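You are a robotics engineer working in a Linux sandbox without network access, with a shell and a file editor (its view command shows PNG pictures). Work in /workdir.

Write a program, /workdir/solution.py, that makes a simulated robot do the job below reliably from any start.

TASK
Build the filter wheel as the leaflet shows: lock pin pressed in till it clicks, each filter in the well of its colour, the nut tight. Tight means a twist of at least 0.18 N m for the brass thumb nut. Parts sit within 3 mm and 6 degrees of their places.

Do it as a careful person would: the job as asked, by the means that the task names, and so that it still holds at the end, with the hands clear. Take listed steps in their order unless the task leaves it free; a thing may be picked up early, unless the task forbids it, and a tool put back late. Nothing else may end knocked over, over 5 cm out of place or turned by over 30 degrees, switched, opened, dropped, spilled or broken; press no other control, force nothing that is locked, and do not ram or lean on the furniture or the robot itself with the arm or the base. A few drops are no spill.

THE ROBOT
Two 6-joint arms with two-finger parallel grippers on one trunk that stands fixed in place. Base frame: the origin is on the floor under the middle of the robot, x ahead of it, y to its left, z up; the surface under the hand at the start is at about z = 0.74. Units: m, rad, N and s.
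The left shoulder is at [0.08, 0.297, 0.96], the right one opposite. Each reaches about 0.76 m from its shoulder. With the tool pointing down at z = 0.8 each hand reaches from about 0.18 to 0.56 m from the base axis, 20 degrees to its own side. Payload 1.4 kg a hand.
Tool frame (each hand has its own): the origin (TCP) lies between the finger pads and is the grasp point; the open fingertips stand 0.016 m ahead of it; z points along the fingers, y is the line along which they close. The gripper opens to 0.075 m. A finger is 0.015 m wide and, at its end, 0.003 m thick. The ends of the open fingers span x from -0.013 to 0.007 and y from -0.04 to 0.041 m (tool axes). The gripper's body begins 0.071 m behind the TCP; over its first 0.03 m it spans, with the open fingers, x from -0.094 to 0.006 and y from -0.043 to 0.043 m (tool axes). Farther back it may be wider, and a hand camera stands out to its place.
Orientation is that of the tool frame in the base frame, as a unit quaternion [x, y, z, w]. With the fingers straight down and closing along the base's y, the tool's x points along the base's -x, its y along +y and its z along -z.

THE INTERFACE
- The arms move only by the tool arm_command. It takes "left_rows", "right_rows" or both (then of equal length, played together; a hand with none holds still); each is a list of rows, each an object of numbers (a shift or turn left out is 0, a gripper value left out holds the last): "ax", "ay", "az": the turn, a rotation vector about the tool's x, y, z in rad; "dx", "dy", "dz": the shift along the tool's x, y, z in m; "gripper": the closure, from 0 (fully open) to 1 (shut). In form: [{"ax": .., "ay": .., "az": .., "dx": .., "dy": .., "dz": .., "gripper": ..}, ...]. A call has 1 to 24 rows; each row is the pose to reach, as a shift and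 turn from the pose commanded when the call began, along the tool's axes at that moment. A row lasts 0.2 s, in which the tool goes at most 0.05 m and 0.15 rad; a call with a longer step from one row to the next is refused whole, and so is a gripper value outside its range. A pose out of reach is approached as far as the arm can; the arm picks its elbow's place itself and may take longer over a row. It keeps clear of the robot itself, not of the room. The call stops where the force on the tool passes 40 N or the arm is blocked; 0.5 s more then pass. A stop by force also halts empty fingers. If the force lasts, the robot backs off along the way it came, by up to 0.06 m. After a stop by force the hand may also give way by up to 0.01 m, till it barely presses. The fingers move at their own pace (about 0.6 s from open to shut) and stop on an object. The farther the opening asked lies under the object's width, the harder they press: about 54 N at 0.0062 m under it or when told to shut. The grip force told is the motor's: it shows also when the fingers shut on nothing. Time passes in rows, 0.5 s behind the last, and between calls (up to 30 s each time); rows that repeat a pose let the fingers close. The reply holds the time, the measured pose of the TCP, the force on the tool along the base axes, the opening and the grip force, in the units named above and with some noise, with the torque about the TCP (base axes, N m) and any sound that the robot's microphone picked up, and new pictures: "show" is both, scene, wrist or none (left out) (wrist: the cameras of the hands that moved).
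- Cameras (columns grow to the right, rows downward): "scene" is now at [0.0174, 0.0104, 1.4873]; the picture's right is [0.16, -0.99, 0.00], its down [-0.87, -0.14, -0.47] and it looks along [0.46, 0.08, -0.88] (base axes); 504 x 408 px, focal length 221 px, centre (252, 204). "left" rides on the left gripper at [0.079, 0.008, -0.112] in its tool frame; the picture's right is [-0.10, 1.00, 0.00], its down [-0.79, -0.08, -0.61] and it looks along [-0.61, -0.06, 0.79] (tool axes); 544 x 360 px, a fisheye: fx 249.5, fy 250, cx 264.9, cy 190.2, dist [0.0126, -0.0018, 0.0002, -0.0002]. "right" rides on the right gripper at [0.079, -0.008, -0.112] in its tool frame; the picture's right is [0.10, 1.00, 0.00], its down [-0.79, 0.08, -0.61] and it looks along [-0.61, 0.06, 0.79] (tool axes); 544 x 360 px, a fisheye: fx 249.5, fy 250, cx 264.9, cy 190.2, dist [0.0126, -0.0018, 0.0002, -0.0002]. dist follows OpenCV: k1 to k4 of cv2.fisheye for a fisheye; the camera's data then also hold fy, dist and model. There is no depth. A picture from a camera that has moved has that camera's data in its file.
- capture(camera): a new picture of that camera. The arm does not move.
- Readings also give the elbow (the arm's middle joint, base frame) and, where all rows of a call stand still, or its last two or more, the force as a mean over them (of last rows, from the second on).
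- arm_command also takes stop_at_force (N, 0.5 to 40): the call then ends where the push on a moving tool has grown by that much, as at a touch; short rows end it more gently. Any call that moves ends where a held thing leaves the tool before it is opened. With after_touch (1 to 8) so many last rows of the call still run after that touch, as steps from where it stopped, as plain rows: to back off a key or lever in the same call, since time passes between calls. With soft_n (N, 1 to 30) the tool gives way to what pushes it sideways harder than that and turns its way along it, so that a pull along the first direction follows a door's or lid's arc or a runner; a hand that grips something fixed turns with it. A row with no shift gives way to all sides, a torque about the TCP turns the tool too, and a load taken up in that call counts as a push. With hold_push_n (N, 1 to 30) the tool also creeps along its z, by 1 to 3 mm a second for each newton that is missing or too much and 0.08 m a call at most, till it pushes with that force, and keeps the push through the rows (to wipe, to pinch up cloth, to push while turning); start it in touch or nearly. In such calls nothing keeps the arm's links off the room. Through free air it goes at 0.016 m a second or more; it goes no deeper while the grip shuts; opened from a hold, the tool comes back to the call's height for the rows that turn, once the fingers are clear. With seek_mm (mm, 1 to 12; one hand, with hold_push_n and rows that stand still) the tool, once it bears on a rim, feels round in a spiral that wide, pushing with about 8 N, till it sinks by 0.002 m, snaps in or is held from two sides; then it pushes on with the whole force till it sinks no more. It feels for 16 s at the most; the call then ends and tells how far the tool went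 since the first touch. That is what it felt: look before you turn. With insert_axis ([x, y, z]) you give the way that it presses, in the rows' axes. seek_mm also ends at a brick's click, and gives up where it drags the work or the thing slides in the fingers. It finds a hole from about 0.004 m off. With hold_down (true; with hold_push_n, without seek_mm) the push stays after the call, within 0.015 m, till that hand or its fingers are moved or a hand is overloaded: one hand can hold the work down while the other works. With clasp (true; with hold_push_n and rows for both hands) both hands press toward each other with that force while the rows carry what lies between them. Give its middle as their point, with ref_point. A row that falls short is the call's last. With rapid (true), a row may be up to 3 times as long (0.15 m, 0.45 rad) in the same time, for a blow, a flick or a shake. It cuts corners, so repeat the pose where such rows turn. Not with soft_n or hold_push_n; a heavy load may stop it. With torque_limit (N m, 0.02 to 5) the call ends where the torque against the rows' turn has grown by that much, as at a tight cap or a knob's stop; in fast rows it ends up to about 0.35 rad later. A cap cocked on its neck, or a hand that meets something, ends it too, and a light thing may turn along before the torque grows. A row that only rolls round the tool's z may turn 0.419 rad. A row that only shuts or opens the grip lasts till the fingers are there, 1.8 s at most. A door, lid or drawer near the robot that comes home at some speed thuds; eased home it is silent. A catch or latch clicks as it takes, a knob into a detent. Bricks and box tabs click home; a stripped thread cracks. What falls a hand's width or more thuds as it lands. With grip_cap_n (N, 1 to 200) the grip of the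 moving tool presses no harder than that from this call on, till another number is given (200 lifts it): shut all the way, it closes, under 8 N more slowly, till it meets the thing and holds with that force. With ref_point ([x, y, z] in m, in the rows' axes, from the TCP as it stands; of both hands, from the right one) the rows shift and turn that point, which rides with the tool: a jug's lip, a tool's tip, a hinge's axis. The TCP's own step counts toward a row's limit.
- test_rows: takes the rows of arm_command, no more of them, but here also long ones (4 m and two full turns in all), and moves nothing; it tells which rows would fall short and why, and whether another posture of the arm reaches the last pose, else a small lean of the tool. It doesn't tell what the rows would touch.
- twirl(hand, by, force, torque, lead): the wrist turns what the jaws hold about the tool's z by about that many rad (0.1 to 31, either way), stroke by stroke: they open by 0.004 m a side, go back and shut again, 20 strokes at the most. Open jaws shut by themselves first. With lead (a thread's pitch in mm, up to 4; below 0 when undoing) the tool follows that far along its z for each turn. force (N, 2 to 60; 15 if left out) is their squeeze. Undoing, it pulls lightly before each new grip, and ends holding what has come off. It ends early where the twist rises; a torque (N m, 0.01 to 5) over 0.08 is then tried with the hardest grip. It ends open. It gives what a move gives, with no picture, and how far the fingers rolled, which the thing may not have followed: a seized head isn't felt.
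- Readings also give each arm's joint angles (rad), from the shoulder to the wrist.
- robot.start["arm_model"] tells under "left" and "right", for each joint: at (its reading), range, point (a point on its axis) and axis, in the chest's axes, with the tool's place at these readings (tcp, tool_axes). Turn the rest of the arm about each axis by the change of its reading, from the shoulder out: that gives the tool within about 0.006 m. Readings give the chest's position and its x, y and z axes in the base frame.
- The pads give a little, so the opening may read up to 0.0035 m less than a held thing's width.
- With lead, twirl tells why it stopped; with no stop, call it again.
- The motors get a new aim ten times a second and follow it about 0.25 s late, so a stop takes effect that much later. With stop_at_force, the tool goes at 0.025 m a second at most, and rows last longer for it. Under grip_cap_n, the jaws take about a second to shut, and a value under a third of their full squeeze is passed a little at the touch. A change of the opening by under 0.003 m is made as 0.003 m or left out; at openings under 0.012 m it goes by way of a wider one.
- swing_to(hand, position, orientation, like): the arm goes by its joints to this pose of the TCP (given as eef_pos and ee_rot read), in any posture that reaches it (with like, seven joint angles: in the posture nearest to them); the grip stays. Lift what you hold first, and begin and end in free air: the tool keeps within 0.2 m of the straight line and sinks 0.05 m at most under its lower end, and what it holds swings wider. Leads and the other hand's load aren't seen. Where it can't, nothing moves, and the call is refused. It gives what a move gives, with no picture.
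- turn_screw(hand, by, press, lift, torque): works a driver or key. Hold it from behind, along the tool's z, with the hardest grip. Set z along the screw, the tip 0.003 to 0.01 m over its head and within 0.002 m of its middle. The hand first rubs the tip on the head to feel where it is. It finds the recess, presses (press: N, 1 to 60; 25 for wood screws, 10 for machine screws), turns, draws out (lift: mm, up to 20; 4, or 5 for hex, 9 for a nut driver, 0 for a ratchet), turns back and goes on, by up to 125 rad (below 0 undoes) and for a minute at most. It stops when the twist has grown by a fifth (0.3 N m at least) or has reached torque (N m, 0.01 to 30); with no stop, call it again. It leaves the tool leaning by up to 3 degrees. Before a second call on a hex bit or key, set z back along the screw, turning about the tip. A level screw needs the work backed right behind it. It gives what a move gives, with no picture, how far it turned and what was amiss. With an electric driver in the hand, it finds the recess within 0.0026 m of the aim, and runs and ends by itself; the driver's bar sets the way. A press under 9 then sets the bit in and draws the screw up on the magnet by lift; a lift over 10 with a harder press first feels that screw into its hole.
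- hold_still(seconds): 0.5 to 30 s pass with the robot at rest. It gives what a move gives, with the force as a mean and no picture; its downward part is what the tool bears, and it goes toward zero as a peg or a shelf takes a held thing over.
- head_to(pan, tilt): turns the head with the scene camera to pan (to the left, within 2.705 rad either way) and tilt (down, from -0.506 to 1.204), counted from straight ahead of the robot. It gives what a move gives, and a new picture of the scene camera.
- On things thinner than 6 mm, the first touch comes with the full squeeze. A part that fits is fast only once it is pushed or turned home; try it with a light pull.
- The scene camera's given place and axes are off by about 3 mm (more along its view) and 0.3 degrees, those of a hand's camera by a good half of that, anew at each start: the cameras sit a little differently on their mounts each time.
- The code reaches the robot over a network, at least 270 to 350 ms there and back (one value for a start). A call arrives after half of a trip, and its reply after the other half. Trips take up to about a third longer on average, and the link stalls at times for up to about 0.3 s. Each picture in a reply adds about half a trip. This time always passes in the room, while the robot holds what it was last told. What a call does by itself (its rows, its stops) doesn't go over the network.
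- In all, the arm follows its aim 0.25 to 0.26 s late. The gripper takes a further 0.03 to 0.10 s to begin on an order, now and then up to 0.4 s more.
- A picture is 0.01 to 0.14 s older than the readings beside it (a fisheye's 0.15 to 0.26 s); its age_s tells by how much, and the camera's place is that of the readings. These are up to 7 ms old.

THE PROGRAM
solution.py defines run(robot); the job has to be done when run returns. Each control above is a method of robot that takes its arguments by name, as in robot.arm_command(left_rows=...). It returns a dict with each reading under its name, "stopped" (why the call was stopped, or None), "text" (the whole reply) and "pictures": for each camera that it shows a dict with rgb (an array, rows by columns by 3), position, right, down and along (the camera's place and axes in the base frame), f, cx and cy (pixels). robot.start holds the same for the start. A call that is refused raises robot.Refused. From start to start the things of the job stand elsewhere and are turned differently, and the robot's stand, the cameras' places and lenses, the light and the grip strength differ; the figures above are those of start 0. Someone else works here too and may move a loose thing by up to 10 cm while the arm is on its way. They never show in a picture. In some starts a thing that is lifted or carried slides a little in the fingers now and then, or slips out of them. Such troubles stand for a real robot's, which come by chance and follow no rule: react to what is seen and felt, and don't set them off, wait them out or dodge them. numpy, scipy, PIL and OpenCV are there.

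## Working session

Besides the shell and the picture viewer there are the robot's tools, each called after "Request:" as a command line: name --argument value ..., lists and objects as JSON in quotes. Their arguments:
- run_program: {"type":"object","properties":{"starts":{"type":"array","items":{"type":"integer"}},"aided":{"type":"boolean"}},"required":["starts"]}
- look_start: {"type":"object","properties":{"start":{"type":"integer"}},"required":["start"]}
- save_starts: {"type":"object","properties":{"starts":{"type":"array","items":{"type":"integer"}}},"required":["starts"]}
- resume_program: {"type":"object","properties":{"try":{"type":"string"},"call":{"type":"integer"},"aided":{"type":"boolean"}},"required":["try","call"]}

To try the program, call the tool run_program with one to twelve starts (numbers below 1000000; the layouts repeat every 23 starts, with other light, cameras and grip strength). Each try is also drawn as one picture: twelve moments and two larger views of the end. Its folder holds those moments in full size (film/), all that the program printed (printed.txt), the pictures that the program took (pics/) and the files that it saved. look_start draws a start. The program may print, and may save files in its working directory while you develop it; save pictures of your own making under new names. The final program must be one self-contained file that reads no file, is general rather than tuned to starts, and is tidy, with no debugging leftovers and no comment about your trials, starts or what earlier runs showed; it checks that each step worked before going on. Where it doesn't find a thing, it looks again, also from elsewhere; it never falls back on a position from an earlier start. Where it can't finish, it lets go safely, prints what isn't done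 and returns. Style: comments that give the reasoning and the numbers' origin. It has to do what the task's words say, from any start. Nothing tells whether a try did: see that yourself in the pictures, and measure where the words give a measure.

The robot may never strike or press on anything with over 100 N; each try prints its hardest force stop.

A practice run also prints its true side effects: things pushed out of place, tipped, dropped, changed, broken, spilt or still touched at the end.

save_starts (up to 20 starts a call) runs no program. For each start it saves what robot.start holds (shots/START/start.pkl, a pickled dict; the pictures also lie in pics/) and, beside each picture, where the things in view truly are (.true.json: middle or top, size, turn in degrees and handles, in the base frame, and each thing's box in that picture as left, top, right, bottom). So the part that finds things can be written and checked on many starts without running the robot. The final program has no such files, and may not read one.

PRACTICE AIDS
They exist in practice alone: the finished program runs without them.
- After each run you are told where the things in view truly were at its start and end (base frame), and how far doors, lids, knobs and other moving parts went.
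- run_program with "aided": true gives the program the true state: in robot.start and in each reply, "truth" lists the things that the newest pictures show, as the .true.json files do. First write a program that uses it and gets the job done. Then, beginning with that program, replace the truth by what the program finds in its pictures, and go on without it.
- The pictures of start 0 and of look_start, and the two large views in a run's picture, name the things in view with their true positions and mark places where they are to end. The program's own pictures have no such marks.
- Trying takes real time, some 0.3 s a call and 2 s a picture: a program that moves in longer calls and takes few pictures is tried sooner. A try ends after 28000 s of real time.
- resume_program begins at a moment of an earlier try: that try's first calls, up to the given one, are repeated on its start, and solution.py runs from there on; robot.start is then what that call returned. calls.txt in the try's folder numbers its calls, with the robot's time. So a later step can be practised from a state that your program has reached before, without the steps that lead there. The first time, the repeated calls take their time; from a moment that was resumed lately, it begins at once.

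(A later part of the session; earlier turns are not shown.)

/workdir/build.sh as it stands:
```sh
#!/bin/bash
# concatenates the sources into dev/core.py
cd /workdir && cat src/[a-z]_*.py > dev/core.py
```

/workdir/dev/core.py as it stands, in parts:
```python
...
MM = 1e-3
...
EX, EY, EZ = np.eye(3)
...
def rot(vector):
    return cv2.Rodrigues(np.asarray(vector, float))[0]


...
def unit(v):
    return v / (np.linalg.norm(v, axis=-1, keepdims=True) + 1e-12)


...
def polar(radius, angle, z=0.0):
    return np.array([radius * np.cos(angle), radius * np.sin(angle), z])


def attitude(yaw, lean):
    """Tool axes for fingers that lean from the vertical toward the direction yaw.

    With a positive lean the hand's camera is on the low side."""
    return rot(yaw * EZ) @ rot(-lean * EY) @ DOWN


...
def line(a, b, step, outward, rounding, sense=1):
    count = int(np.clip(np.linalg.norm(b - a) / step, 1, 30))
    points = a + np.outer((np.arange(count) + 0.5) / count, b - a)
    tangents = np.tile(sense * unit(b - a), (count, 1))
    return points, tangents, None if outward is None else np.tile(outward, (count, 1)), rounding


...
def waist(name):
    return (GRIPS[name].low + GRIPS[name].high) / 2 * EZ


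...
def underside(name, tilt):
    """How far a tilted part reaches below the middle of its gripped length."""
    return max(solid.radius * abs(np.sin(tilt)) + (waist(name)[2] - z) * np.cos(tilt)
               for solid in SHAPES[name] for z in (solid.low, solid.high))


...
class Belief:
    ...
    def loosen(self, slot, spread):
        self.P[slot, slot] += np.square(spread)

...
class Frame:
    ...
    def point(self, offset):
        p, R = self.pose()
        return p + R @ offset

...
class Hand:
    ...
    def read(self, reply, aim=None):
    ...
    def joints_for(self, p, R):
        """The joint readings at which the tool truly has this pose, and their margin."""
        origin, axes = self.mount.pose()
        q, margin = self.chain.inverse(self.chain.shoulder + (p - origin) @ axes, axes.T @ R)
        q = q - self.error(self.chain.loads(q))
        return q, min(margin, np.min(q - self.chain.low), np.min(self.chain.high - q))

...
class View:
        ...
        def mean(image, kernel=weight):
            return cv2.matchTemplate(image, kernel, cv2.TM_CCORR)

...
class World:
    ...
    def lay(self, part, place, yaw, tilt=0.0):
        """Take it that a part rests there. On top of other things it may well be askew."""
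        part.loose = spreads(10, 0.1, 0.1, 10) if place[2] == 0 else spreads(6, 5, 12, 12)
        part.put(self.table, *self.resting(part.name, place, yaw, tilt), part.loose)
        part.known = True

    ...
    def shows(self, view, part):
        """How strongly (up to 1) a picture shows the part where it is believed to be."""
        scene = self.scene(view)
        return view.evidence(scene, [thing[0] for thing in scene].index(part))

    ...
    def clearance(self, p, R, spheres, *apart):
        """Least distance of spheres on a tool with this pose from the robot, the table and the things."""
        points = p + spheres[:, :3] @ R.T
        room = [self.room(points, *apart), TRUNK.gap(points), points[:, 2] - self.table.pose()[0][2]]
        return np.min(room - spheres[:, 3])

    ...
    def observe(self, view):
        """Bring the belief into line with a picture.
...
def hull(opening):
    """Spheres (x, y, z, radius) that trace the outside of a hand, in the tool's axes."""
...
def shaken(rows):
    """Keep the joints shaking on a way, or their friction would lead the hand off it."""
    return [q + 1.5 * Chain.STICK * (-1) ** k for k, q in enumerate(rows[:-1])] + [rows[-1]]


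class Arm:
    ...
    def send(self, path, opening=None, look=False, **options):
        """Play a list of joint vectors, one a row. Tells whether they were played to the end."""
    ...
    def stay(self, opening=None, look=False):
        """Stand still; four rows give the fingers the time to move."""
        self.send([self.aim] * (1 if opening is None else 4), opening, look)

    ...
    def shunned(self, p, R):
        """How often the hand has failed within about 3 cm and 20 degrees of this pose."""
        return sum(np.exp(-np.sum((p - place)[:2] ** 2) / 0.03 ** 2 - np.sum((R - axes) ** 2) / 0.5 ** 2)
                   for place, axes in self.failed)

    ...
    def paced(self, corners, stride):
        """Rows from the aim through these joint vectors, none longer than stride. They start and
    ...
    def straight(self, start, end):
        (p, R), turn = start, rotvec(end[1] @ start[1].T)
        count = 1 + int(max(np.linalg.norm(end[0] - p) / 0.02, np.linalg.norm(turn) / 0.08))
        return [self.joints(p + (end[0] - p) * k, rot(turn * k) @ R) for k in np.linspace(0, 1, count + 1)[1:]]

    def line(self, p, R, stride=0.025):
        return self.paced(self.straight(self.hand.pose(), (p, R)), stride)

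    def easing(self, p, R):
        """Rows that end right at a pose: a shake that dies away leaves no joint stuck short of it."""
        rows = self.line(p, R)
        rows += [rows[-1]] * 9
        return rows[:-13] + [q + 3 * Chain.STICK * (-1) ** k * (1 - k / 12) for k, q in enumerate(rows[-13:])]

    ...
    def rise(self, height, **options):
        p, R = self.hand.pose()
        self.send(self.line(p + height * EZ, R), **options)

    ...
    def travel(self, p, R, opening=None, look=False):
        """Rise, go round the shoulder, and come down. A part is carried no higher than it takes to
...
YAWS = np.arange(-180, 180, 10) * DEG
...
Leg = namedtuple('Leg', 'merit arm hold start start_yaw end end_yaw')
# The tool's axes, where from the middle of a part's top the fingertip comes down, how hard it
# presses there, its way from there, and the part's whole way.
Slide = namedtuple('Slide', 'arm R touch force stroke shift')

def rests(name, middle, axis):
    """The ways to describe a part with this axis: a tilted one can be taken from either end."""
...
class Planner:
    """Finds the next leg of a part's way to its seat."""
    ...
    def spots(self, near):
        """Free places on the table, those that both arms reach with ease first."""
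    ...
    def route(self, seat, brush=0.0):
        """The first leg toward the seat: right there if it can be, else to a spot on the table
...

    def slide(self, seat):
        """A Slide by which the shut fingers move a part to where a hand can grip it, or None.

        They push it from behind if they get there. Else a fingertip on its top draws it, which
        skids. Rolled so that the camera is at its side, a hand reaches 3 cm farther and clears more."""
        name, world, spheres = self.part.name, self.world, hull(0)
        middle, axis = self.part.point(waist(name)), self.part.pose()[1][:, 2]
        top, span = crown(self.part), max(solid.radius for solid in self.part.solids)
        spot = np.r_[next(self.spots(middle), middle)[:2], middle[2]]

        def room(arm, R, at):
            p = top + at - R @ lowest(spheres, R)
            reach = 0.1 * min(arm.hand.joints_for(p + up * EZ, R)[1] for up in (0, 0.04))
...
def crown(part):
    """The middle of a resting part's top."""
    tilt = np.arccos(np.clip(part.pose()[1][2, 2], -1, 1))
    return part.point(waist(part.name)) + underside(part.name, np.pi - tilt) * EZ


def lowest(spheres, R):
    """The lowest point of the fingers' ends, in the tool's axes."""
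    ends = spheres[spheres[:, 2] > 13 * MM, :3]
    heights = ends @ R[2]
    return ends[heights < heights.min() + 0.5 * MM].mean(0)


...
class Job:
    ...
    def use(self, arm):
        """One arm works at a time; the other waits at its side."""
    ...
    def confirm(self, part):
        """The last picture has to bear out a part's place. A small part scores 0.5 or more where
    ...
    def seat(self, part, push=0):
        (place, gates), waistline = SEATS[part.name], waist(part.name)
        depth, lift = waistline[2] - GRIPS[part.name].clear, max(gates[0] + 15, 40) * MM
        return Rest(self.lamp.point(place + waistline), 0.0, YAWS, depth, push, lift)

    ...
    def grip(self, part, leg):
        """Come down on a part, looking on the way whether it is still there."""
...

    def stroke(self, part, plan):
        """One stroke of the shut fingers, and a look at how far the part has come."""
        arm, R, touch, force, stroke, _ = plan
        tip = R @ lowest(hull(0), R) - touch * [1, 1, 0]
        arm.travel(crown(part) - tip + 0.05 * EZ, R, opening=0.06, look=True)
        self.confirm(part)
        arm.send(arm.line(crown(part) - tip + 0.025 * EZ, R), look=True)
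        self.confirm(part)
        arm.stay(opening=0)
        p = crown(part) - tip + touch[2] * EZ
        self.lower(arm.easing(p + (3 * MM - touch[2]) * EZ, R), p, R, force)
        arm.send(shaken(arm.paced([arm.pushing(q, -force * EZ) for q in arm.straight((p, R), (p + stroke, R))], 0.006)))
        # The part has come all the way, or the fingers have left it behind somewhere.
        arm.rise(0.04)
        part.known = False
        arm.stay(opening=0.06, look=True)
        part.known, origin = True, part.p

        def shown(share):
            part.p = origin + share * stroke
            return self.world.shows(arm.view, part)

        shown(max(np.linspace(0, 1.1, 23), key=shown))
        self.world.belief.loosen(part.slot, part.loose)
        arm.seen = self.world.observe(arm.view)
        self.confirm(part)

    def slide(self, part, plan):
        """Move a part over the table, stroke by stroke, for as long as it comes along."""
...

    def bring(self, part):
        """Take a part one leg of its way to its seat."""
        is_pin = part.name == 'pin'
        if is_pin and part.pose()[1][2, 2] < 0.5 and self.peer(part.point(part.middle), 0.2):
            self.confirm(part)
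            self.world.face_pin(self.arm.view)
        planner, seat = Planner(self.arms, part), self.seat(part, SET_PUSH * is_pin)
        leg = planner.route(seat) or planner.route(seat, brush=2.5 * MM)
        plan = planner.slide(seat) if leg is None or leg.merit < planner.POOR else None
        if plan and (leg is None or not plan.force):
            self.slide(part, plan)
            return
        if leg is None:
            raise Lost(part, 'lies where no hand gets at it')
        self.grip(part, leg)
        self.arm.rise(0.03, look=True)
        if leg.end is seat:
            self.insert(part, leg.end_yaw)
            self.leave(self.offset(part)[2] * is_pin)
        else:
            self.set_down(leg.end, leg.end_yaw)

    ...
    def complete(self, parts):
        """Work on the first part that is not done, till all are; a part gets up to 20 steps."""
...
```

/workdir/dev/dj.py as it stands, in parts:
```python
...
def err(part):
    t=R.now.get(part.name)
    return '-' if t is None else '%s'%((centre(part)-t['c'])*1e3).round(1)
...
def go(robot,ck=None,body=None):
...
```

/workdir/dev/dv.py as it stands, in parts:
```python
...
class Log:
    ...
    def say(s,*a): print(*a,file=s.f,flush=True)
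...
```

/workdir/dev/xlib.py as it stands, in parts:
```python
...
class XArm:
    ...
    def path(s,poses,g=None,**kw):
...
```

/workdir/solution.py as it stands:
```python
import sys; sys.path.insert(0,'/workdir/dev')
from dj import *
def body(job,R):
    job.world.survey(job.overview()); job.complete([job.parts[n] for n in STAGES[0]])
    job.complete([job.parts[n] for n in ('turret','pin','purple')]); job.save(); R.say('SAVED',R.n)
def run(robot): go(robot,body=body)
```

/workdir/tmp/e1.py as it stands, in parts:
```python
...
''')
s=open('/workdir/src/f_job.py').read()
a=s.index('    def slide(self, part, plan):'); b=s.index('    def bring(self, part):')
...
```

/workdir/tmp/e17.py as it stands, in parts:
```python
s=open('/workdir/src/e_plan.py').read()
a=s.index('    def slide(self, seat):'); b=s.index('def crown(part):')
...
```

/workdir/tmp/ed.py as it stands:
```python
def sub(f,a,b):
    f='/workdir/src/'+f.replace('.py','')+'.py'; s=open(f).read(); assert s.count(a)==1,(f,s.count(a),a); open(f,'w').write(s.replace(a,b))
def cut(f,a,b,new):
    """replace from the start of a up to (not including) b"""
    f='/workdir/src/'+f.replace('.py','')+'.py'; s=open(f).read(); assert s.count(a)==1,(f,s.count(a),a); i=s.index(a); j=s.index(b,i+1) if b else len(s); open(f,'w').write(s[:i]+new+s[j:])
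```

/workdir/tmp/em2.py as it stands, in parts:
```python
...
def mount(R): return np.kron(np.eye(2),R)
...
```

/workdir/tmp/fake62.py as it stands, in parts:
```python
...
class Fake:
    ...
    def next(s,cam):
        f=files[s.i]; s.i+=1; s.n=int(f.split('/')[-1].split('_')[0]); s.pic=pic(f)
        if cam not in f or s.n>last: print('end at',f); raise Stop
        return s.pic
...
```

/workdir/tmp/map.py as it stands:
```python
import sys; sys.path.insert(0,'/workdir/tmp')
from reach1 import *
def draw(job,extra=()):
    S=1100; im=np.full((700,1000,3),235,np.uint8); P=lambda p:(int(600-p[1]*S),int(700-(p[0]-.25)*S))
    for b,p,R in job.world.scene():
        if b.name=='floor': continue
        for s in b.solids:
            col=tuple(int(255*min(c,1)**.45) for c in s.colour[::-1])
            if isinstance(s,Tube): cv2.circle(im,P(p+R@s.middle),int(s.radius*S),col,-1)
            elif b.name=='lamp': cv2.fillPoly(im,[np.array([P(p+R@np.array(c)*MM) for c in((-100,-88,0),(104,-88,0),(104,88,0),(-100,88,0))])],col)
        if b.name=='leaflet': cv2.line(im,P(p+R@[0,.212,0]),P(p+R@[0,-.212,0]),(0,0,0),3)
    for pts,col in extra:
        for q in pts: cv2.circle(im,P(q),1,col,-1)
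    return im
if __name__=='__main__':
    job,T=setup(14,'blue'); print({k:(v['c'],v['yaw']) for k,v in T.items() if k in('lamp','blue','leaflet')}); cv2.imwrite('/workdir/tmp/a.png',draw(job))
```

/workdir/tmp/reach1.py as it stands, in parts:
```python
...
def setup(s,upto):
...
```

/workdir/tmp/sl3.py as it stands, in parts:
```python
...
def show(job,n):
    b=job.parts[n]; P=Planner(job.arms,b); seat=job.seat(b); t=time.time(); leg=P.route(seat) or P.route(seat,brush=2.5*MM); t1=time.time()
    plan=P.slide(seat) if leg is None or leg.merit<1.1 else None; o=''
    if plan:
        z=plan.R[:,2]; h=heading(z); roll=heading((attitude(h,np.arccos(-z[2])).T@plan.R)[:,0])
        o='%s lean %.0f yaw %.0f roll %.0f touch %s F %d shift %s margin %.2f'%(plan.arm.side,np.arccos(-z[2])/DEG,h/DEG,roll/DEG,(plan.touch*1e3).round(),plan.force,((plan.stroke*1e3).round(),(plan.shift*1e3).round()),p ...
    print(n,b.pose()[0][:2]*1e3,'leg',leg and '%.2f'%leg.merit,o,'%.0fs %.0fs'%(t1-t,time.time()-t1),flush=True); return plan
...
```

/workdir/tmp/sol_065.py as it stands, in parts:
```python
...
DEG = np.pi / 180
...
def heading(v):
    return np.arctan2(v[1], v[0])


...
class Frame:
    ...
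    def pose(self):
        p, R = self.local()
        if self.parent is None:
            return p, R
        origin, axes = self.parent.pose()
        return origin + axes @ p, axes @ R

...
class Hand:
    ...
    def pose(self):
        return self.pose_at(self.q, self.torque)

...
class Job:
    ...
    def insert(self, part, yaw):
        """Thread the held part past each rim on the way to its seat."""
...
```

```bash
cd /workdir; cp tmp/sol_065.py solution.py; ./L 066 | grep -E "SAVED|STEP|>>"; ls runs/066_start106/*.pkl; cat > tmp/sl4.py <<'EOF'
import sys,glob; sys.path.insert(0,'/workdir/dev'); sys.path.insert(0,'/workdir/tmp')
from dj import *
from sl3 import show
def load(ck):
    job,T=pickle.load(open(ck,'rb')); return job,T
if __name__=='__main__':
  for ck in (sorted(glob.glob('/workdir/runs/066_start106/ck*.pkl'),key=lambda p:int(p.split('ck')[-1][:-4]))[-1],'/workdir/runs/039_start37/ck211.pkl'):
    job,T=load(ck); job.__class__=Job; print(ck,[ (n,(job.parts[n].pose()[0]*1e3).round(),round(heading(job.parts[n].pose()[1][:,0])/DEG)) for n in('leaflet','lamp','blue','orange')],[a.hand.mount.pose()[0]*1e3 for a in job.arms],T.get('leaflet'))
    show(job,'blue')
EOF
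OMP_NUM_THREADS=1 python tmp/sl4.py
```

```text
STEP collar #3 err [-1. -2.  0.]
STEP diffuser #21 err [ -56. -459.   -1.]
>> Setback: that is the washer, not the diffuser
STEP diffuser #30 err [-1.  1. -0.]
STEP turret #51 err [-2.  1. -1.]
STEP pin #71 err [-1.  2. -1.]
STEP pin #117 err [-1.  1. -1.]
STEP pin #143 err [-0.  1. -1.]
>> The pin has clicked, under a push of 19 N.
STEP purple #156 err [-0.  1. -1.]
SAVED 182
runs/066_start106/ck117.pkl
runs/066_start106/ck143.pkl
runs/066_start106/ck156.pkl
runs/066_start106/ck182.pkl
runs/066_start106/ck21.pkl
runs/066_start106/ck26.pkl
runs/066_start106/ck3.pkl
runs/066_start106/ck30.pkl
runs/066_start106/ck51.pkl
runs/066_start106/ck71.pkl
runs/066_start106/rec.pkl
/workdir/runs/066_start106/ck182.pkl [('leaflet', array([757., -41., 739.]), -12), ('lamp', array([509.,  -9., 739.]), -90), ('blue', array([670.,   0., 739.]), 4), ('orange', array([637., -61., 739.]), -8)] [array([ 51.53, 299.82, 920.83]), array([  58.54, -303.63,  920.17])] None
blue [670.3    0.34] leg None left lean 43 yaw -26 roll -90 touch [-1. -7. -0.] F 4 shift (array([1., 6., 0.]), array([ 7., 39.,  0.])) margin 0.09 2s 22s
/workdir/runs/039_start37/ck211.pkl [('leaflet', array([739., -29., 738.]), -15), ('lamp', array([501.,  -6., 738.]), -90), ('blue', array([662.,   3., 738.]), -2), ('orange', array([629., -58., 739.]), -9)] [array([ 43.58, 303.71, 920.76]), array([  50.35, -300.75,  921.54])] None
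blue [662.22   3.38] leg None left lean 43 yaw -26 roll -90 touch [-1. -7. -0.] F 4 shift (array([1., 6., 0.]), array([ 7., 39.,  0.])) margin 0.09 2s 21s
```

```bash
cd /workdir; cat > tmp/sl5.py <<'EOF'
from sl4 import *
def explore(job,name,openings,yaws,leans,rolls,dirs,length=.03,depth=None,gap=.005):
    W=job.world; part=job.parts[name]; top=crown(part); out=[]
    depth=depth or (top[2]-W.table.pose()[0][2])/2
    for op in openings:
        sph=hull(op); res=[]
        for arm,yaw,lean,roll in itertools.product(job.arms,yaws,leans,rolls):
            R=attitude(heading(top-arm.chain.shoulder)+yaw*DEG,lean*DEG)@rot(roll*DEG*EZ); low=lowest(sph,R)
            def room(at):
                p=top+at-R@low; reach=.1*min(arm.hand.joints_for(p+u*EZ,R)[1] for u in(0,.04))
                return (reach,W.clearance(p,R,sph,part)) if reach>2*MM else (-1,-1)
            if min(room(0))<0: continue
            pts=(sph[:,:3]-low)@R.T; pts=pts[pts[:,2]<depth]*[1,1,0]
            for d in dirs:
                way=polar(1,d*DEG); front=pts[pts@way>np.max(pts@way)-2*MM].mean(0); touch=-front-(GRIPS[name].width/2+gap)*way-depth*EZ
                r=[]
                for k in(0,1,.5):
                    r.append(room(touch+k*(length+gap)*way))
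                    if min(r[-1])<0: break
                r=np.min(r,0); res.append((min(r)*1e3,arm.side,yaw,lean,roll,d,(r*1e3).round(1),(touch*1e3).round()))
        res.sort(key=lambda x:-x[0]); print('opening',op,'n>2:',sum(r[0]>2 for r in res),'n>5:',sum(r[0]>5 for r in res))
        for r in res[:6]: print('  ',r[1:])
if __name__=='__main__':
    job,T=load('/workdir/runs/066_start106/ck182.pkl'); t=time.time()
    explore(job,'blue',(0,.04,.075),range(-40,41,10),range(30,70,5),range(-150,151,30),(80,100,120,-80,-100,-120)); print(time.time()-t)
EOF
cd tmp; OMP_NUM_THREADS=1 python sl5.py
```

```text
opening 0 n>2: 4 n>5: 0
   ('right', 10, 45, 90, 120, array([3. , 3.6]), array([ 10., -19.,  -8.]))
   ('left', -30, 55, 30, -120, array([7. , 2.7]), array([13., 21., -8.]))
   ('right', 10, 45, 90, 100, array([6.5, 2.5]), array([  2., -22.,  -8.]))
   ('left', -20, 45, 60, -120, array([2.8, 2.1]), array([17., 28., -8.]))
   ('right', 20, 45, -60, 100, array([6.3, 1.7]), array([ 11., -30.,  -8.]))
   ('left', 0, 45, -90, -100, array([14.7,  1.7]), array([ 3., 21., -8.]))
opening 0.04 n>2: 68 n>5: 20
   ('right', 10, 50, 90, 100, array([7.5, 7.6]), array([  4., -21.,  -8.]))
   ('right', 20, 50, -60, 100, array([8.1, 7.5]), array([ 11., -30.,  -8.]))
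   ('right', 20, 50, -60, 120, array([8.7, 7.5]), array([ 18., -28.,  -8.]))
   ('right', 10, 50, -60, 100, array([10.9,  7.4]), array([  9., -31.,  -8.]))
   ('left', -10, 50, 60, -100, array([6.9, 7.5]), array([ 9., 31., -8.]))
   ('right', 10, 50, -60, 80, array([6.6, 7.5]), array([  2., -31.,  -8.]))
opening 0.075 n>2: 101 n>5: 26
   ('left', -10, 55, -90, -100, array([7.7, 7.6]), array([ 4., 21., -8.]))
   ('right', 10, 55, 90, 100, array([12.5,  7.5]), array([  4., -21.,  -8.]))
   ('right', 10, 55, 90, 120, array([7.3, 7.6]), array([ 13., -16.,  -8.]))
   ('right', 20, 55, -60, 100, array([12.5,  6.7]), array([ 11., -30.,  -8.]))
   ('right', -20, 55, 90, 120, array([23.6,  6.5]), array([ 25., -17.,  -8.]))
   ('left', 20, 55, -90, -120, array([19.1,  6.5]), array([25., 17., -8.]))
6.510286331176758
```

```bash
cd /workdir; cat > tmp/e4.py <<'EOF'
import sys; sys.path.insert(0,'/workdir/tmp')
from ed import *
sub('e_plan','''# The tool's axes, where from the middle of a part's top the fingertip comes down, how hard it
# presses there, its way from there, and the part's whole way.
Slide = namedtuple('Slide', 'arm R touch force stroke shift')''','''# The tool's axes, its place beside the part (from the part's middle), and its way from there.
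Shove = namedtuple('Shove', 'merit arm R beside stroke')
SPREAD = 0.07       # the opening for a shove''')
s=open('/workdir/src/e_plan.py').read()
a=s.index('    def slide(self, seat):')
s=s[:a]+'''    def shove(self, seat):
        """A Shove of the part over the table, toward where a hand can grip it, or None.

        The hand is open and rolled onto its side, and the lower finger pushes. That way its body
        rides higher and can lean more: it clears the lamp, and reaches 5 cm farther than for a grip."""
        name, world, spheres = self.part.name, self.world, hull(SPREAD)
        middle, axis = self.part.point(waist(name)), self.part.pose()[1][:, 2]
        span = max(solid.radius for solid in self.part.solids) if abs(axis[2]) > 0.9 else self.part.span
        spot = np.r_[next(self.spots(middle), middle)[:2], middle[2]]
        # The fingertip goes down to half the part's height: friction on the table would hold the soft arm back.
        depth = (crown(self.part)[2] - world.table.pose()[0][2]) / 2

        def helps(shift):
            if world.room(np.linspace(middle, middle + shift, 6)[1:], self.part).min() < span + 4 * MM:
                return False
            stops = rests(name, middle + shift, axis)
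            leg = self.leg(stops, [seat]) or self.leg(stops, rests(name, spot, axis))
            return leg and leg.merit > self.GOOD

        def room(arm, R, p):
            reach = 0.1 * min(arm.hand.joints_for(p + up * EZ, R)[1] for up in (0, 0.05))
            return min(reach, world.clearance(p, R, spheres, self.part)) if reach > 2 * MM else -1

        def plan(arm, R, shift):
            # The finger starts 7 mm short of the part. After some 40 mm a round part slips off to the side.
            way, stroke = unit(shift), unit(shift) * (min(np.linalg.norm(shift), 0.04) + 7 * MM)
            points = spheres[:, :3] @ R.T
            tip = points[spheres[:, 2] > 0, 2].min()
            points = points[points[:, 2] < tip + depth]
            front = points[points @ way > np.max(points @ way) - 2 * MM].mean(0)
            beside = np.r_[-front[:2], crown(self.part)[2] - middle[2] - depth - tip] - (span + 7 * MM) * way
            least = 7 * MM
            for share in np.linspace(0, 1, 5):
                least = min(least, room(arm, R, middle + beside + share * stroke))
                if least < 2 * MM:
                    return []
            # A part on its side slides along its axis, but rolls off across it.
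            merit = least / MM + 4 * abs(axis @ way) - 4 * arm.shunned(middle + beside, R) + R[2, 2] * -2
            return [Shove(merit, arm, R, beside, stroke)]

        ways = [(arm, attitude(heading(middle - arm.chain.shoulder) + yaw * DEG, lean * DEG) @ rot(roll * DEG * EZ))
                for arm, yaw, lean, roll
                in itertools.product(self.arms, range(-40, 41, 10), range(30, 66, 5), (-120, -90, -60, 60, 90, 120))]
        options = []
        for length in (0.03, 0.05, 0.08, 0.12):
            for shift in filter(helps, (polar(length, yaw) for yaw in YAWS[::2] if np.cos(yaw) < 0.6)):
                options += [option for way in ways for option in plan(*way, shift)]
            if any(option.merit > 6 for option in options):
                break
        return max(options, key=lambda option: option.merit, default=None)


def crown(part):
    """The middle of a resting part's top."""
    tilt = np.arccos(np.clip(part.pose()[1][2, 2], -1, 1))
    return part.point(waist(part.name)) + underside(part.name, np.pi - tilt) * EZ
'''
open('/workdir/src/e_plan.py','w').write(s)
s=open('/workdir/src/f_job.py').read()
a=s.index('    def stroke(self, part, plan):'); b=s.index('    def bring(self, part):')
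s=s[:a]+'''    def shove(self, part, plan):
        """Push a part over the table with one finger, and see how far it has come."""
        _, arm, R, beside, stroke = plan

        def place(up=0.0):
            return part.point(waist(part.name)) + beside + up * EZ

        start = place()
        arm.failed.append((start, R))       # till the part is seen to have moved
        self.use(arm).travel(place(0.055), R, opening=SPREAD, look=True)
        self.confirm(part)
        arm.send(arm.line(place(0.03), R), look=True)
        arm.send(arm.easing(place(), R))
        arm.send(shaken(arm.paced(arm.straight((place(), R), (place() + stroke, R)), 0.006)))
        arm.rise(0.05)
        part.known = False
        arm.stay(look=True)
        part.known, origin = True, part.p

        def shown(share):
            part.p = origin + share * stroke
            return self.world.shows(arm.view, part)

        shown(max(np.linspace(0, 1.1, 23), key=shown))
        self.world.belief.loosen(part.slot, part.loose)
        arm.seen = self.world.observe(arm.view)
        self.confirm(part)
        if np.linalg.norm(place() - start) > 10 * MM:
            arm.failed.pop()

'''+s[b:]
open('/workdir/src/f_job.py','w').write(s)
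sub('f_job','''        plan = planner.slide(seat) if leg is None or leg.merit < planner.POOR else None
        if plan and (leg is None or not plan.force):
            self.slide(part, plan)
            return
''','''        # A shove beats a cramped grip, unless the part lies on its side and would roll.
        cramped = leg is None or leg.merit < planner.POOR and abs(part.pose()[1][2, 2]) > 0.9
        plan = cramped and planner.shove(seat)
        if plan:
            self.shove(part, plan)
            return
''')
EOF
python tmp/e4.py; ./build.sh; awk 'length>120' dev/core.py; grep -n "lowest\|Slide\|slide" dev/core.py
python - <<'EOF'
import re
s=open('/workdir/dev/dj.py').read()
s=re.sub(r"    def slide\(s,part,way\):.*\n","    def shove(s,part,plan): R.say(' SLIDE',plan.arm.side,'merit %.1f'%plan.merit,plan.beside*1e3,plan.stroke*1e3,'lean %.0f'%(np.arccos(-plan.R[2,2])/DEG),R.T.get(part.name,{}).get('c',0)*1e3); Job.shove(s,part,plan); R.say('  slid #%d'%R.n,err(part),R.T[part.name]['c']*1e3,R.T[part.name]['tilt'],'shows %.2f'%s.world.shows(s.arm.view,part))\n",s)
s=re.sub(r"    def stroke\(s,part,plan\):.*\n","",s)
open('/workdir/dev/dj.py','w').write(s)
EOF
cat > tmp/sl3.py <<'EOF'
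import sys; sys.path.insert(0,'/workdir/tmp')
from map import *
def show(job,n):
    b=job.parts[n]; P=Planner(job.arms,b); seat=job.seat(b); t=time.time(); leg=P.route(seat) or P.route(seat,brush=2.5*MM); t1=time.time()
    plan=P.shove(seat) if leg is None or leg.merit<1.1 else None; o=''
    if plan:
        z=plan.R[:,2]; h=heading(z); roll=heading((attitude(h,np.arccos(-z[2])).T@plan.R)[:,0])
        o='%s merit %.1f lean %.0f yaw %.0f roll %.0f beside %s stroke %s'%(plan.arm.side,plan.merit,np.arccos(-z[2])/DEG,h/DEG,roll/DEG,(plan.beside*1e3).round(),(plan.stroke*1e3).round())
    print(n,(b.pose()[0][:2]*1e3).round(),'leg',leg and '%.2f'%leg.merit,o,'%.0fs %.0fs'%(t1-t,time.time()-t1),flush=True); return plan
if __name__=='__main__':
    job,T=setup(3,'washer'); show(job,'washer')
    for x in (770,785,800): job.world.lay(job.parts['washer'],np.array([x,-159,0])*MM,0); show(job,'washer')
    job,T=setup(14,'blue'); W=job.world; W.lay(W.parts['leaflet'],np.array([.757,-.041,0]),-12*DEG)
    for x,y,tilt,yaw in((671,-1,0,0),(671,10,0,0),(671,-15,0,0),(650,0,0,0),(630,0,0,0),(620,20,0,0),(700,0,0,0),(720,0,0,0),(671,10,90,0),(671,10,90,90)):
        W.lay(job.parts['blue'],np.array([x,y,0])*MM,yaw*DEG,tilt*DEG); show(job,'blue')
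EOF
cd tmp; (OMP_NUM_THREADS=1 python sl4.py > o1.txt 2>&1 &) ; OMP_NUM_THREADS=1 timeout 560 python sl3.py; cat o1.txt
```

```text
815:        """Shut jaws have centred the part and squared its axis; it may yet pivot or slide in them."""
1499:            # A part on its side slides along its axis, but rolls off across it.
1957:        rest = rest._replace(middle=pin.point(waist('pin')), depth=rest.depth - 2 * MM)     # it may slide in the jaws
washer [ 757. -159.] leg None right merit 6.0 lean 60 yaw 41 roll -90 beside [ 9. 38. 41.] stroke [ -8. -46.   0.] 1s 34s
washer [ 770. -159.] leg None  1s 30s
washer [ 785. -159.] leg None  1s 29s
washer [ 800. -159.] leg None  1s 29s
blue [671.  -1.] leg None right merit 8.1 lean 55 yaw 36 roll 90 beside [ 14. -23.  41.] stroke [-6. 36.  0.] 2s 11s
blue [671.  10.] leg 0.89 left merit 8.1 lean 55 yaw -45 roll 60 beside [ 21. -27.  39.] stroke [ 6. 36.  0.] 17s 14s
blue [671. -15.] leg None right merit 8.1 lean 55 yaw 45 roll -60 beside [21. 27. 39.] stroke [  6. -36.   0.] 2s 8s
blue [650.   0.] leg 1.04 right merit 4.6 lean 40 yaw 7 roll 90 beside [ 23. -27.  37.] stroke [-6. 36.  0.] 16s 31s
blue [630.   0.] leg None  2s 14s
blue [620.  20.] leg None  2s 14s
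blue [700.   0.] leg None right merit 8.1 lean 55 yaw 5 roll 90 beside [ 16. -28.  41.] stroke [-8. 46.  0.] 2s 18s
blue [720.   0.] leg None right merit 7.4 lean 65 yaw 24 roll -60 beside [ 22. -43.  40.] stroke [-23.  41.   0.] 2s 23s
blue [678.  10.] leg None  1s 2s
blue [671.  18.] leg None  1s 1s
/workdir/runs/066_start106/ck182.pkl [('leaflet', array([757., -41., 739.]), -12), ('lamp', array([509.,  -9., 739.]), -90), ('blue', array([670.,   0., 739.]), 4), ('orange', array([637., -61., 739.]), -8)] [array([ 51.53, 299.82, 920.83]), array([  58.54, -303.63,  920.17])] None
blue [670.   0.] leg None right merit 8.2 lean 55 yaw 36 roll 90 beside [ 14. -23.  41.] stroke [-6. 36.  0.] 2s 10s
/workdir/runs/039_start37/ck211.pkl [('leaflet', array([739., -29., 738.]), -15), ('lamp', array([501.,  -6., 738.]), -90), ('blue', array([662.,   3., 738.]), -2), ('orange', array([629., -58., 739.]), -9)] [array([ 43.58, 303.71, 920.76]), array([  50.35, -300.75,  921.54])] None
blue [662.   3.] leg None right merit 8.2 lean 55 yaw 37 roll 90 beside [ 14. -23.  41.] stroke [-6. 36.  0.] 2s 10s
```

```bash
cd /workdir/tmp; cat > sl6.py <<'EOF'
from sl4 import *
from sl5 import explore
import sl5
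sl5.lowest=lambda sph,R:(lambda e:e[(e@R[2])<(e@R[2]).min()+.0005].mean(0))(sph[sph[:,2]>.013,:3])
job,T=load('/workdir/runs/066_start106/ck182.pkl'); W=job.world
for x,y in ((630,0),(620,20),(615,-10),(640,0)):
    W.lay(job.parts['blue'],np.array([x,y,0])*MM,0); print(x,y)
    explore(job,'blue',(.035,.07),range(-60,61,10),range(20,70,5),range(-150,151,30),(20,40,60,80,100,-20,-40,-60,-80,-100))
EOF
OMP_NUM_THREADS=1 timeout 560 python sl6.py
```

```text
630 0
opening 0.035 n>2: 0 n>5: 0
   ('right', 40, 50, -30, 80, array([2.2, 1.4]), array([ -3., -22.,  -8.]))
   ('left', -30, 50, 30, 100, array([3.4, 0.1]), array([  7., -27.,  -8.]))
   ('right', 40, 50, -30, 100, array([ 5.7, -0. ]), array([  5., -23.,  -8.]))
   ('right', 30, 45, -30, 80, array([18.2, -0.1]), array([ -3., -24.,  -8.]))
   ('left', -20, 45, 30, -80, array([24.1, -0.1]), array([-3., 24., -8.]))
   ('right', 40, 55, -30, -100, array([ 8.8, -0.3]), array([ 6., 28., -8.]))
opening 0.07 n>2: 0 n>5: 0
   ('right', 10, 45, 90, 100, array([22.9, -0.2]), array([  3., -21.,  -8.]))
   ('left', -10, 45, -90, -100, array([17.6, -0.3]), array([ 3., 21., -8.]))
   ('right', 0, 40, 90, 100, array([16.7, -1. ]), array([  3., -21.,  -8.]))
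   ('left', 0, 40, -90, -100, array([11.7, -1. ]), array([ 3., 21., -8.]))
   ('left', 10, 40, -90, -100, array([20.1, -1. ]), array([ 4., 21., -8.]))
   ('right', 0, 40, 90, 80, array([24.1, -1.4]), array([ -4., -21.,  -8.]))
620 20
opening 0.035 n>2: 0 n>5: 0
   ('left', -10, 30, -120, -100, array([13.1, -0. ]), array([ 3., 34., -8.]))
   ('left', -30, 45, 30, 100, array([ 4.5, -0.1]), array([  7., -26.,  -8.]))
   ('left', -30, 45, 30, -100, array([23.4, -0.1]), array([ 4., 24., -8.]))
   ('left', -40, 50, 30, -100, array([22. , -0.4]), array([ 5., 23., -8.]))
   ('left', -20, 40, 30, -100, array([15.8, -0.5]), array([ 3., 24., -8.]))
   ('left', 10, 30, -90, -100, array([11.5, -0.7]), array([ 4., 21., -8.]))
opening 0.07 n>2: 0 n>5: 0
   ('left', -30, 45, 30, -100, array([ 8.4, -0.1]), array([ 4., 24., -8.]))
   ('left', -40, 50, 30, -100, array([ 5.9, -0.4]), array([ 5., 23., -8.]))
   ('left', -20, 45, -60, -100, array([15.8, -0.5]), array([ 4., 22., -8.]))
   ('left', -30, 50, -60, -80, array([23.7, -0.8]), array([-3., 22., -8.]))
   ('left', -10, 40, -90, -100, array([15.5, -1.1]), array([ 3., 21., -8.]))
   ('left', -20, 45, 30, -100, array([21.6, -1.7]), array([ 4., 24., -8.]))
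615 -10
opening 0.035 n>2: 0 n>5: 0
   ('right', 40, 45, -30, 100, array([13.3, -0.1]), array([  5., -24.,  -8.]))
   ('right', 0, 30, 90, 100, array([ 8.3, -0.6]), array([  3., -21.,  -8.]))
   ('right', 50, 55, -30, 100, array([17.9, -2.7]), array([  4., -22.,  -8.]))
   ('right', 50, 55, -30, -100, array([ 5.5, -2.7]), array([ 5., 28., -8.]))
   ('right', 50, 50, -30, 80, array([14.1, -3.7]), array([ -4., -22.,  -8.]))
   ('right', 50, 50, -30, 100, array([ 2.3, -3.7]), array([  6., -23.,  -8.]))
opening 0.07 n>2: 0 n>5: 0
   ('right', 30, 50, 60, 80, array([29.5, -5. ]), array([ -3., -22.,  -8.]))
   ('right', 30, 50, 60, 100, array([22. , -6.1]), array([  4., -22.,  -8.]))
   ('right', 30, 50, 60, -80, array([20.2, -7.9]), array([-10.,  27.,  -8.]))
   ('right', 30, 50, 60, 60, array([ 37.5, -10.8]), array([-13., -18.,  -8.]))
   ('right', 30, 50, 60, -60, array([ 27.5, -11.5]), array([-17.,  25.,  -8.]))
   ('right', 30, 50, 60, -100, array([  6.3, -15.2]), array([ 5., 28., -8.]))
640 0
opening 0.035 n>2: 6 n>5: 0
   ('right', 10, 40, 90, 100, array([2.9, 3. ]), array([  3., -21.,  -8.]))
   ('right', 40, 55, -30, 100, array([11.5,  2.2]), array([  5., -23.,  -8.]))
   ('left', -40, 55, 30, -100, array([6.2, 2.1]), array([ 5., 23., -8.]))
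   ('right', 40, 55, -30, -80, array([7. , 2.1]), array([-1., 28., -8.]))
   ('left', -30, 50, 30, -100, array([8. , 2.1]), array([ 5., 23., -8.]))
   ('left', -30, 50, 30, -80, array([3.5, 2.1]), array([-3., 23., -8.]))
opening 0.07 n>2: 0 n>5: 0
   ('left', -20, 50, 30, -80, array([2.7, 1.4]), array([-3., 23., -8.]))
   ('left', -20, 50, 30, -100, array([7.2, 0.5]), array([ 4., 23., -8.]))
   ('right', 10, 45, 90, 80, array([3.7, 0.2]), array([ -4., -21.,  -8.]))
   ('right', 10, 45, 90, 100, array([8.3, 0.2]), array([  3., -21.,  -8.]))
   ('left', -10, 45, -90, -100, array([3.4, 0.1]), array([ 3., 21., -8.]))
   ('right', -20, 45, 90, -100, array([7.8, 0.1]), array([ 9., 40., -8.]))
```

```bash
cd /workdir; cat > tmp/e5.py <<'EOF'
import sys; sys.path.insert(0,'/workdir/tmp')
from ed import *
sub('e_plan','reaches 5 cm farther','reaches 3 cm farther')
sub('e_plan','''            # A part on its side slides along its axis, but rolls off across it.
            merit = least / MM + 4 * abs(axis @ way) - 4 * arm.shunned(middle + beside, R) + R[2, 2] * -2
''','''            # Room counts, and an upright hand. A part on its side would roll off, unless pushed along its axis.
            merit = least / MM - 2 * R[2, 2] + 4 * abs(axis @ way) - 4 * arm.shunned(middle + beside, R)
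''')
sub('e_plan','''                for arm, yaw, lean, roll
                in itertools.product(self.arms, range(-40, 41, 10), range(30, 66, 5), (-120, -90, -60, 60, 90, 120))]
''','''                for arm, yaw, lean, roll
                in itertools.product(self.arms, range(-40, 41, 10), range(30, 66, 5), range(-120, 121, 30)) if roll]
''')
sub('e_plan','option.merit > 6 for','option.merit > 5.5 for')
EOF
python tmp/e5.py; ./build.sh; awk 'length>120' dev/core.py
cat > solution.py <<'EOF'
import sys; sys.path.insert(0,'/workdir/dev')
from dj import *
def run(robot): go(robot,ck='/workdir/runs/066_start106/ck182.pkl',body=lambda job,R: job.complete([job.parts[n] for n in ('blue','green','yellow','orange')]))
EOF
```

```text
(no output)
```

Request:
resume_program --try "066_start106" --call 182 --aided true

```text
start 106: the program ran to its end; ended at 918 s after 86 calls; force stops 0; side effects: none; picture: runs/067_start106/film.png
truly, at the start (base frame, m): filter viewer lamp middle [0.51, -0.012, 0.792], turned -90.0 degrees; opal diffuser middle [0.438, 0.138, 0.746], turned 25.0 degrees; brass collar middle [0.52, 0.453, 0.747], turned 11.0 degrees; filter turret middle [0.582, 0.254, 0.757], turned 69.0 degrees; red filter cell middle [0.581, -0.202, 0.748], turned 17.0 degrees; orange filter cell middle [0.638, -0.063, 0.748], turned 95.0 degrees; yellow filter cell middle [0.522, -0.241, 0.748], turned 42.0 degrees; green filter cell middle [0.607, -0.34, 0.748], turned -158.0 degrees; blue filter cell middle [0.671, -0.001, 0.748], turned -174.0 degrees; purple filter cell middle [0.38, -0.087, 0.748], turned -174.0 degrees; keeper ring middle [0.416, -0.232, 0.747], turned -94.0 degrees; thick washer middle [0.382, -0.324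, 0.745], turned 46.0 degrees; brass thumb nut middle [0.548, -0.316, 0.747], turned 57.0 degrees; lock pin middle [0.446, 0.434, 0.747], turned -130.0 degrees; pin holder middle [0.425, 0.325, 0.75], turned -90.0 degrees
truly, at the end (base frame, m): filter viewer lamp middle [0.51, -0.012, 0.792], turned -90.0 degrees; filter turret middle [0.51, -0.02, 0.809], turned -90.0 degrees; red filter cell middle [0.581, -0.202, 0.748], turned 17.0 degrees; orange filter cell middle [0.483, -0.055, 0.804], turned 85.0 degrees; yellow filter cell middle [0.535, -0.055, 0.804], turned 62.0 degrees; green filter cell middle [0.562, -0.01, 0.804], turned -128.0 degrees; blue filter cell middle [0.536, 0.035, 0.804], turned -148.0 degrees; purple filter cell middle [0.484, 0.035, 0.804], turned -155.0 degrees; keeper ring middle [0.416, -0.232, 0.747], turned -94.0 degrees; thick washer middle [0.382, -0.324, 0.745], turned 46.0 degrees; brass thumb nut middle [0.548, -0.316, 0.747], turned 57.0 degrees; lock pin middle [0.51, -0.098, 0.798], turned -67.0 degrees; pin holder middle [0.425, 0.325, 0.75], turned -90.0 degrees; leaflet middle [0.84, -0.054, 0.873], turned -102.0 degrees
ok 9
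```

```bash
cd /workdir; ./L 067 | grep -v -E "above|lower"; cat > solution.py <<'EOF'
import sys; sys.path.insert(0,'/workdir/dev')
from dj import *
def run(robot): go(robot,ck='/workdir/runs/039_start26/ck248.pkl',body=lambda job,R: job.complete([job.parts['washer']]))
EOF
```

```text
STEP blue #182 err [-1.  1. -1.]
 SLIDE right merit 8.2 [ 14.2  -23.07  40.6 ] [-6.42 36.44  0.  ] lean 55 [671.  -1. 748.]
  slid #189 [-0.2  1.7 -1.2] [662.  23. 748.] 0 shows 0.96
STEP blue #189 err [-0.  2. -1.]
 grip left merit 1.3 tilt 0>0 to [0.54 0.04 0.8 ]
  held #199 lean 50 open 30.4 agr 0.77 err [-0.4  1.1 -1.1] tilt 2 true 0
  seated blue True 0.48 #210 bel [ 0.  -0.2 -0.3] t0 true [ 0.  -1.  -0.2] t0 agr 0.82 lamp 0.80
STEP green #210 err [-0.  0. -1.]
 grip right merit 2.0 tilt 0>0 to [ 0.56 -0.01  0.8 ]
  held #219 lean 40 open 30.4 agr 0.81 err [-1.   1.3 -1.1] tilt 1 true 0
  seated green True 0.52 #228 bel [-0.4 -0.   0.3] t0 true [-1.   0.  -0.2] t0 agr 0.88 lamp 0.83
STEP yellow #228 err [-0.  1. -1.]
 grip right merit 2.1 tilt 0>0 to [ 0.54 -0.05  0.8 ]
  held #236 lean 30 open 30.7 agr 0.84 err [-0.1  0.5 -1.3] tilt 1 true 0
  seated yellow True 0.71 #246 bel [-0.1 -0.3 -0.2] t0 true [-0.  -1.  -0.2] t0 agr 0.85 lamp 0.83
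STEP orange #246 err [-0.  2. -1.]
 grip right merit 1.3 tilt 0>0 to [ 0.48 -0.05  0.8 ]
  held #254 lean 40 open 30.4 agr -1.00 err [-1.   0.3 -1.3] tilt 0 true 0
  seated orange True 0.55 #264 bel [-0.1 -0.2 -0.2] t0 true [-0.  -1.  -0.2] t0 agr 0.87 lamp 0.85
  seated blue True 0.58 #267 bel [ 0.1 -0.4  0.5] t0 true [ 0.   0.  -0.2] t0 agr 0.90 lamp 0.86
  seated green True 0.65 #267 bel [-0.3 -0.1  0.4] t1 true [ 0.   0.  -0.2] t0 agr 0.92 lamp 0.86
  seated yellow True 0.69 #267 bel [-0.2 -0.4 -0.3] t1 true [-0.  -1.  -0.2] t0 agr 0.88 lamp 0.86
  seated orange True 0.64 #267 bel [ 0.1 -0.4 -0.4] t0 true [-0.  -1.  -0.2] t0 agr 0.86 lamp 0.86
END ok done 9 calls 268 real 345 | tur [0. 0. 0.] t0 pin [ 0.  -0.  -0.5] t0 pur [ 0.  -0.  -0.2] t0 blu [ 0.   0.  -0.2] t0 gre [ 0.   0.  -0.2] t0 yel [-0.  -1.  -0.2] t0 ora [-0.  -1.  -0.2] t0 red
```

Request:
resume_program --try "039_start26" --call 248 --aided true

```text
start 26: the program ran to its end; ended at 1137 s after 58 calls; force stops 0; side effects: none; picture: runs/068_start26/film.png
truly, at the start (base frame, m): filter viewer lamp middle [0.529, 0.069, 0.792], turned -84.0 degrees; opal diffuser middle [0.463, 0.498, 0.746], turned -121.0 degrees; brass collar middle [0.421, 0.294, 0.747], turned 22.0 degrees; filter turret middle [0.581, 0.322, 0.757], turned 103.0 degrees; red filter cell middle [0.41, -0.203, 0.748], turned -71.0 degrees; orange filter cell middle [0.567, -0.267, 0.748], turned 70.0 degrees; yellow filter cell middle [0.396, -0.015, 0.748], turned 12.0 degrees; green filter cell middle [0.467, -0.371, 0.748], turned -11.0 degrees; blue filter cell middle [0.682, -0.007, 0.748], turned 61.0 degrees; purple filter cell middle [0.533, -0.177, 0.748], turned 178.0 degrees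; keeper ring middle [0.448, -0.105, 0.747], turned -89.0 degrees; thick washer middle [0.757, -0.159, 0.745], turned -62.0 degrees; brass thumb nut middle [0.675, -0.098, 0.747], turned -96.0 degrees; lock pin middle [0.384, 0.157, 0.747], turned -121.0 degrees; pin holder middle [0.425, 0.425, 0.75], turned -90.0 degrees
truly, at the end (base frame, m): filter viewer lamp middle [0.529, 0.069, 0.792], turned -84.0 degrees; filter turret middle [0.53, 0.061, 0.809], turned -84.0 degrees; red filter cell middle [0.477, 0.065, 0.804], turned -51.0 degrees; orange filter cell middle [0.508, 0.024, 0.804], turned 110.0 degrees; yellow filter cell middle [0.56, 0.029, 0.804], turned 22.0 degrees; green filter cell middle [0.581, 0.076, 0.804], turned 28.0 degrees; blue filter cell middle [0.55, 0.118, 0.804], turned 90.0 degrees; purple filter cell middle [0.499, 0.113, 0.804], turned -152.0 degrees; keeper ring middle [0.529, 0.072, 0.819], turned -69.0 degrees; thick washer middle [0.529, 0.071, 0.832], turned -21.0 degrees; brass thumb nut middle [0.675, -0.097, 0.747], turned -96.0 degrees; lock pin middle [0.538, -0.016, 0.798], turned 150.0 degrees; pin holder middle [0.425, 0.425, 0.75], turned -90.0 degrees; leaflet middle [0.837, 0.141, 0.873], turned -87.0 degrees
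ok 12
```

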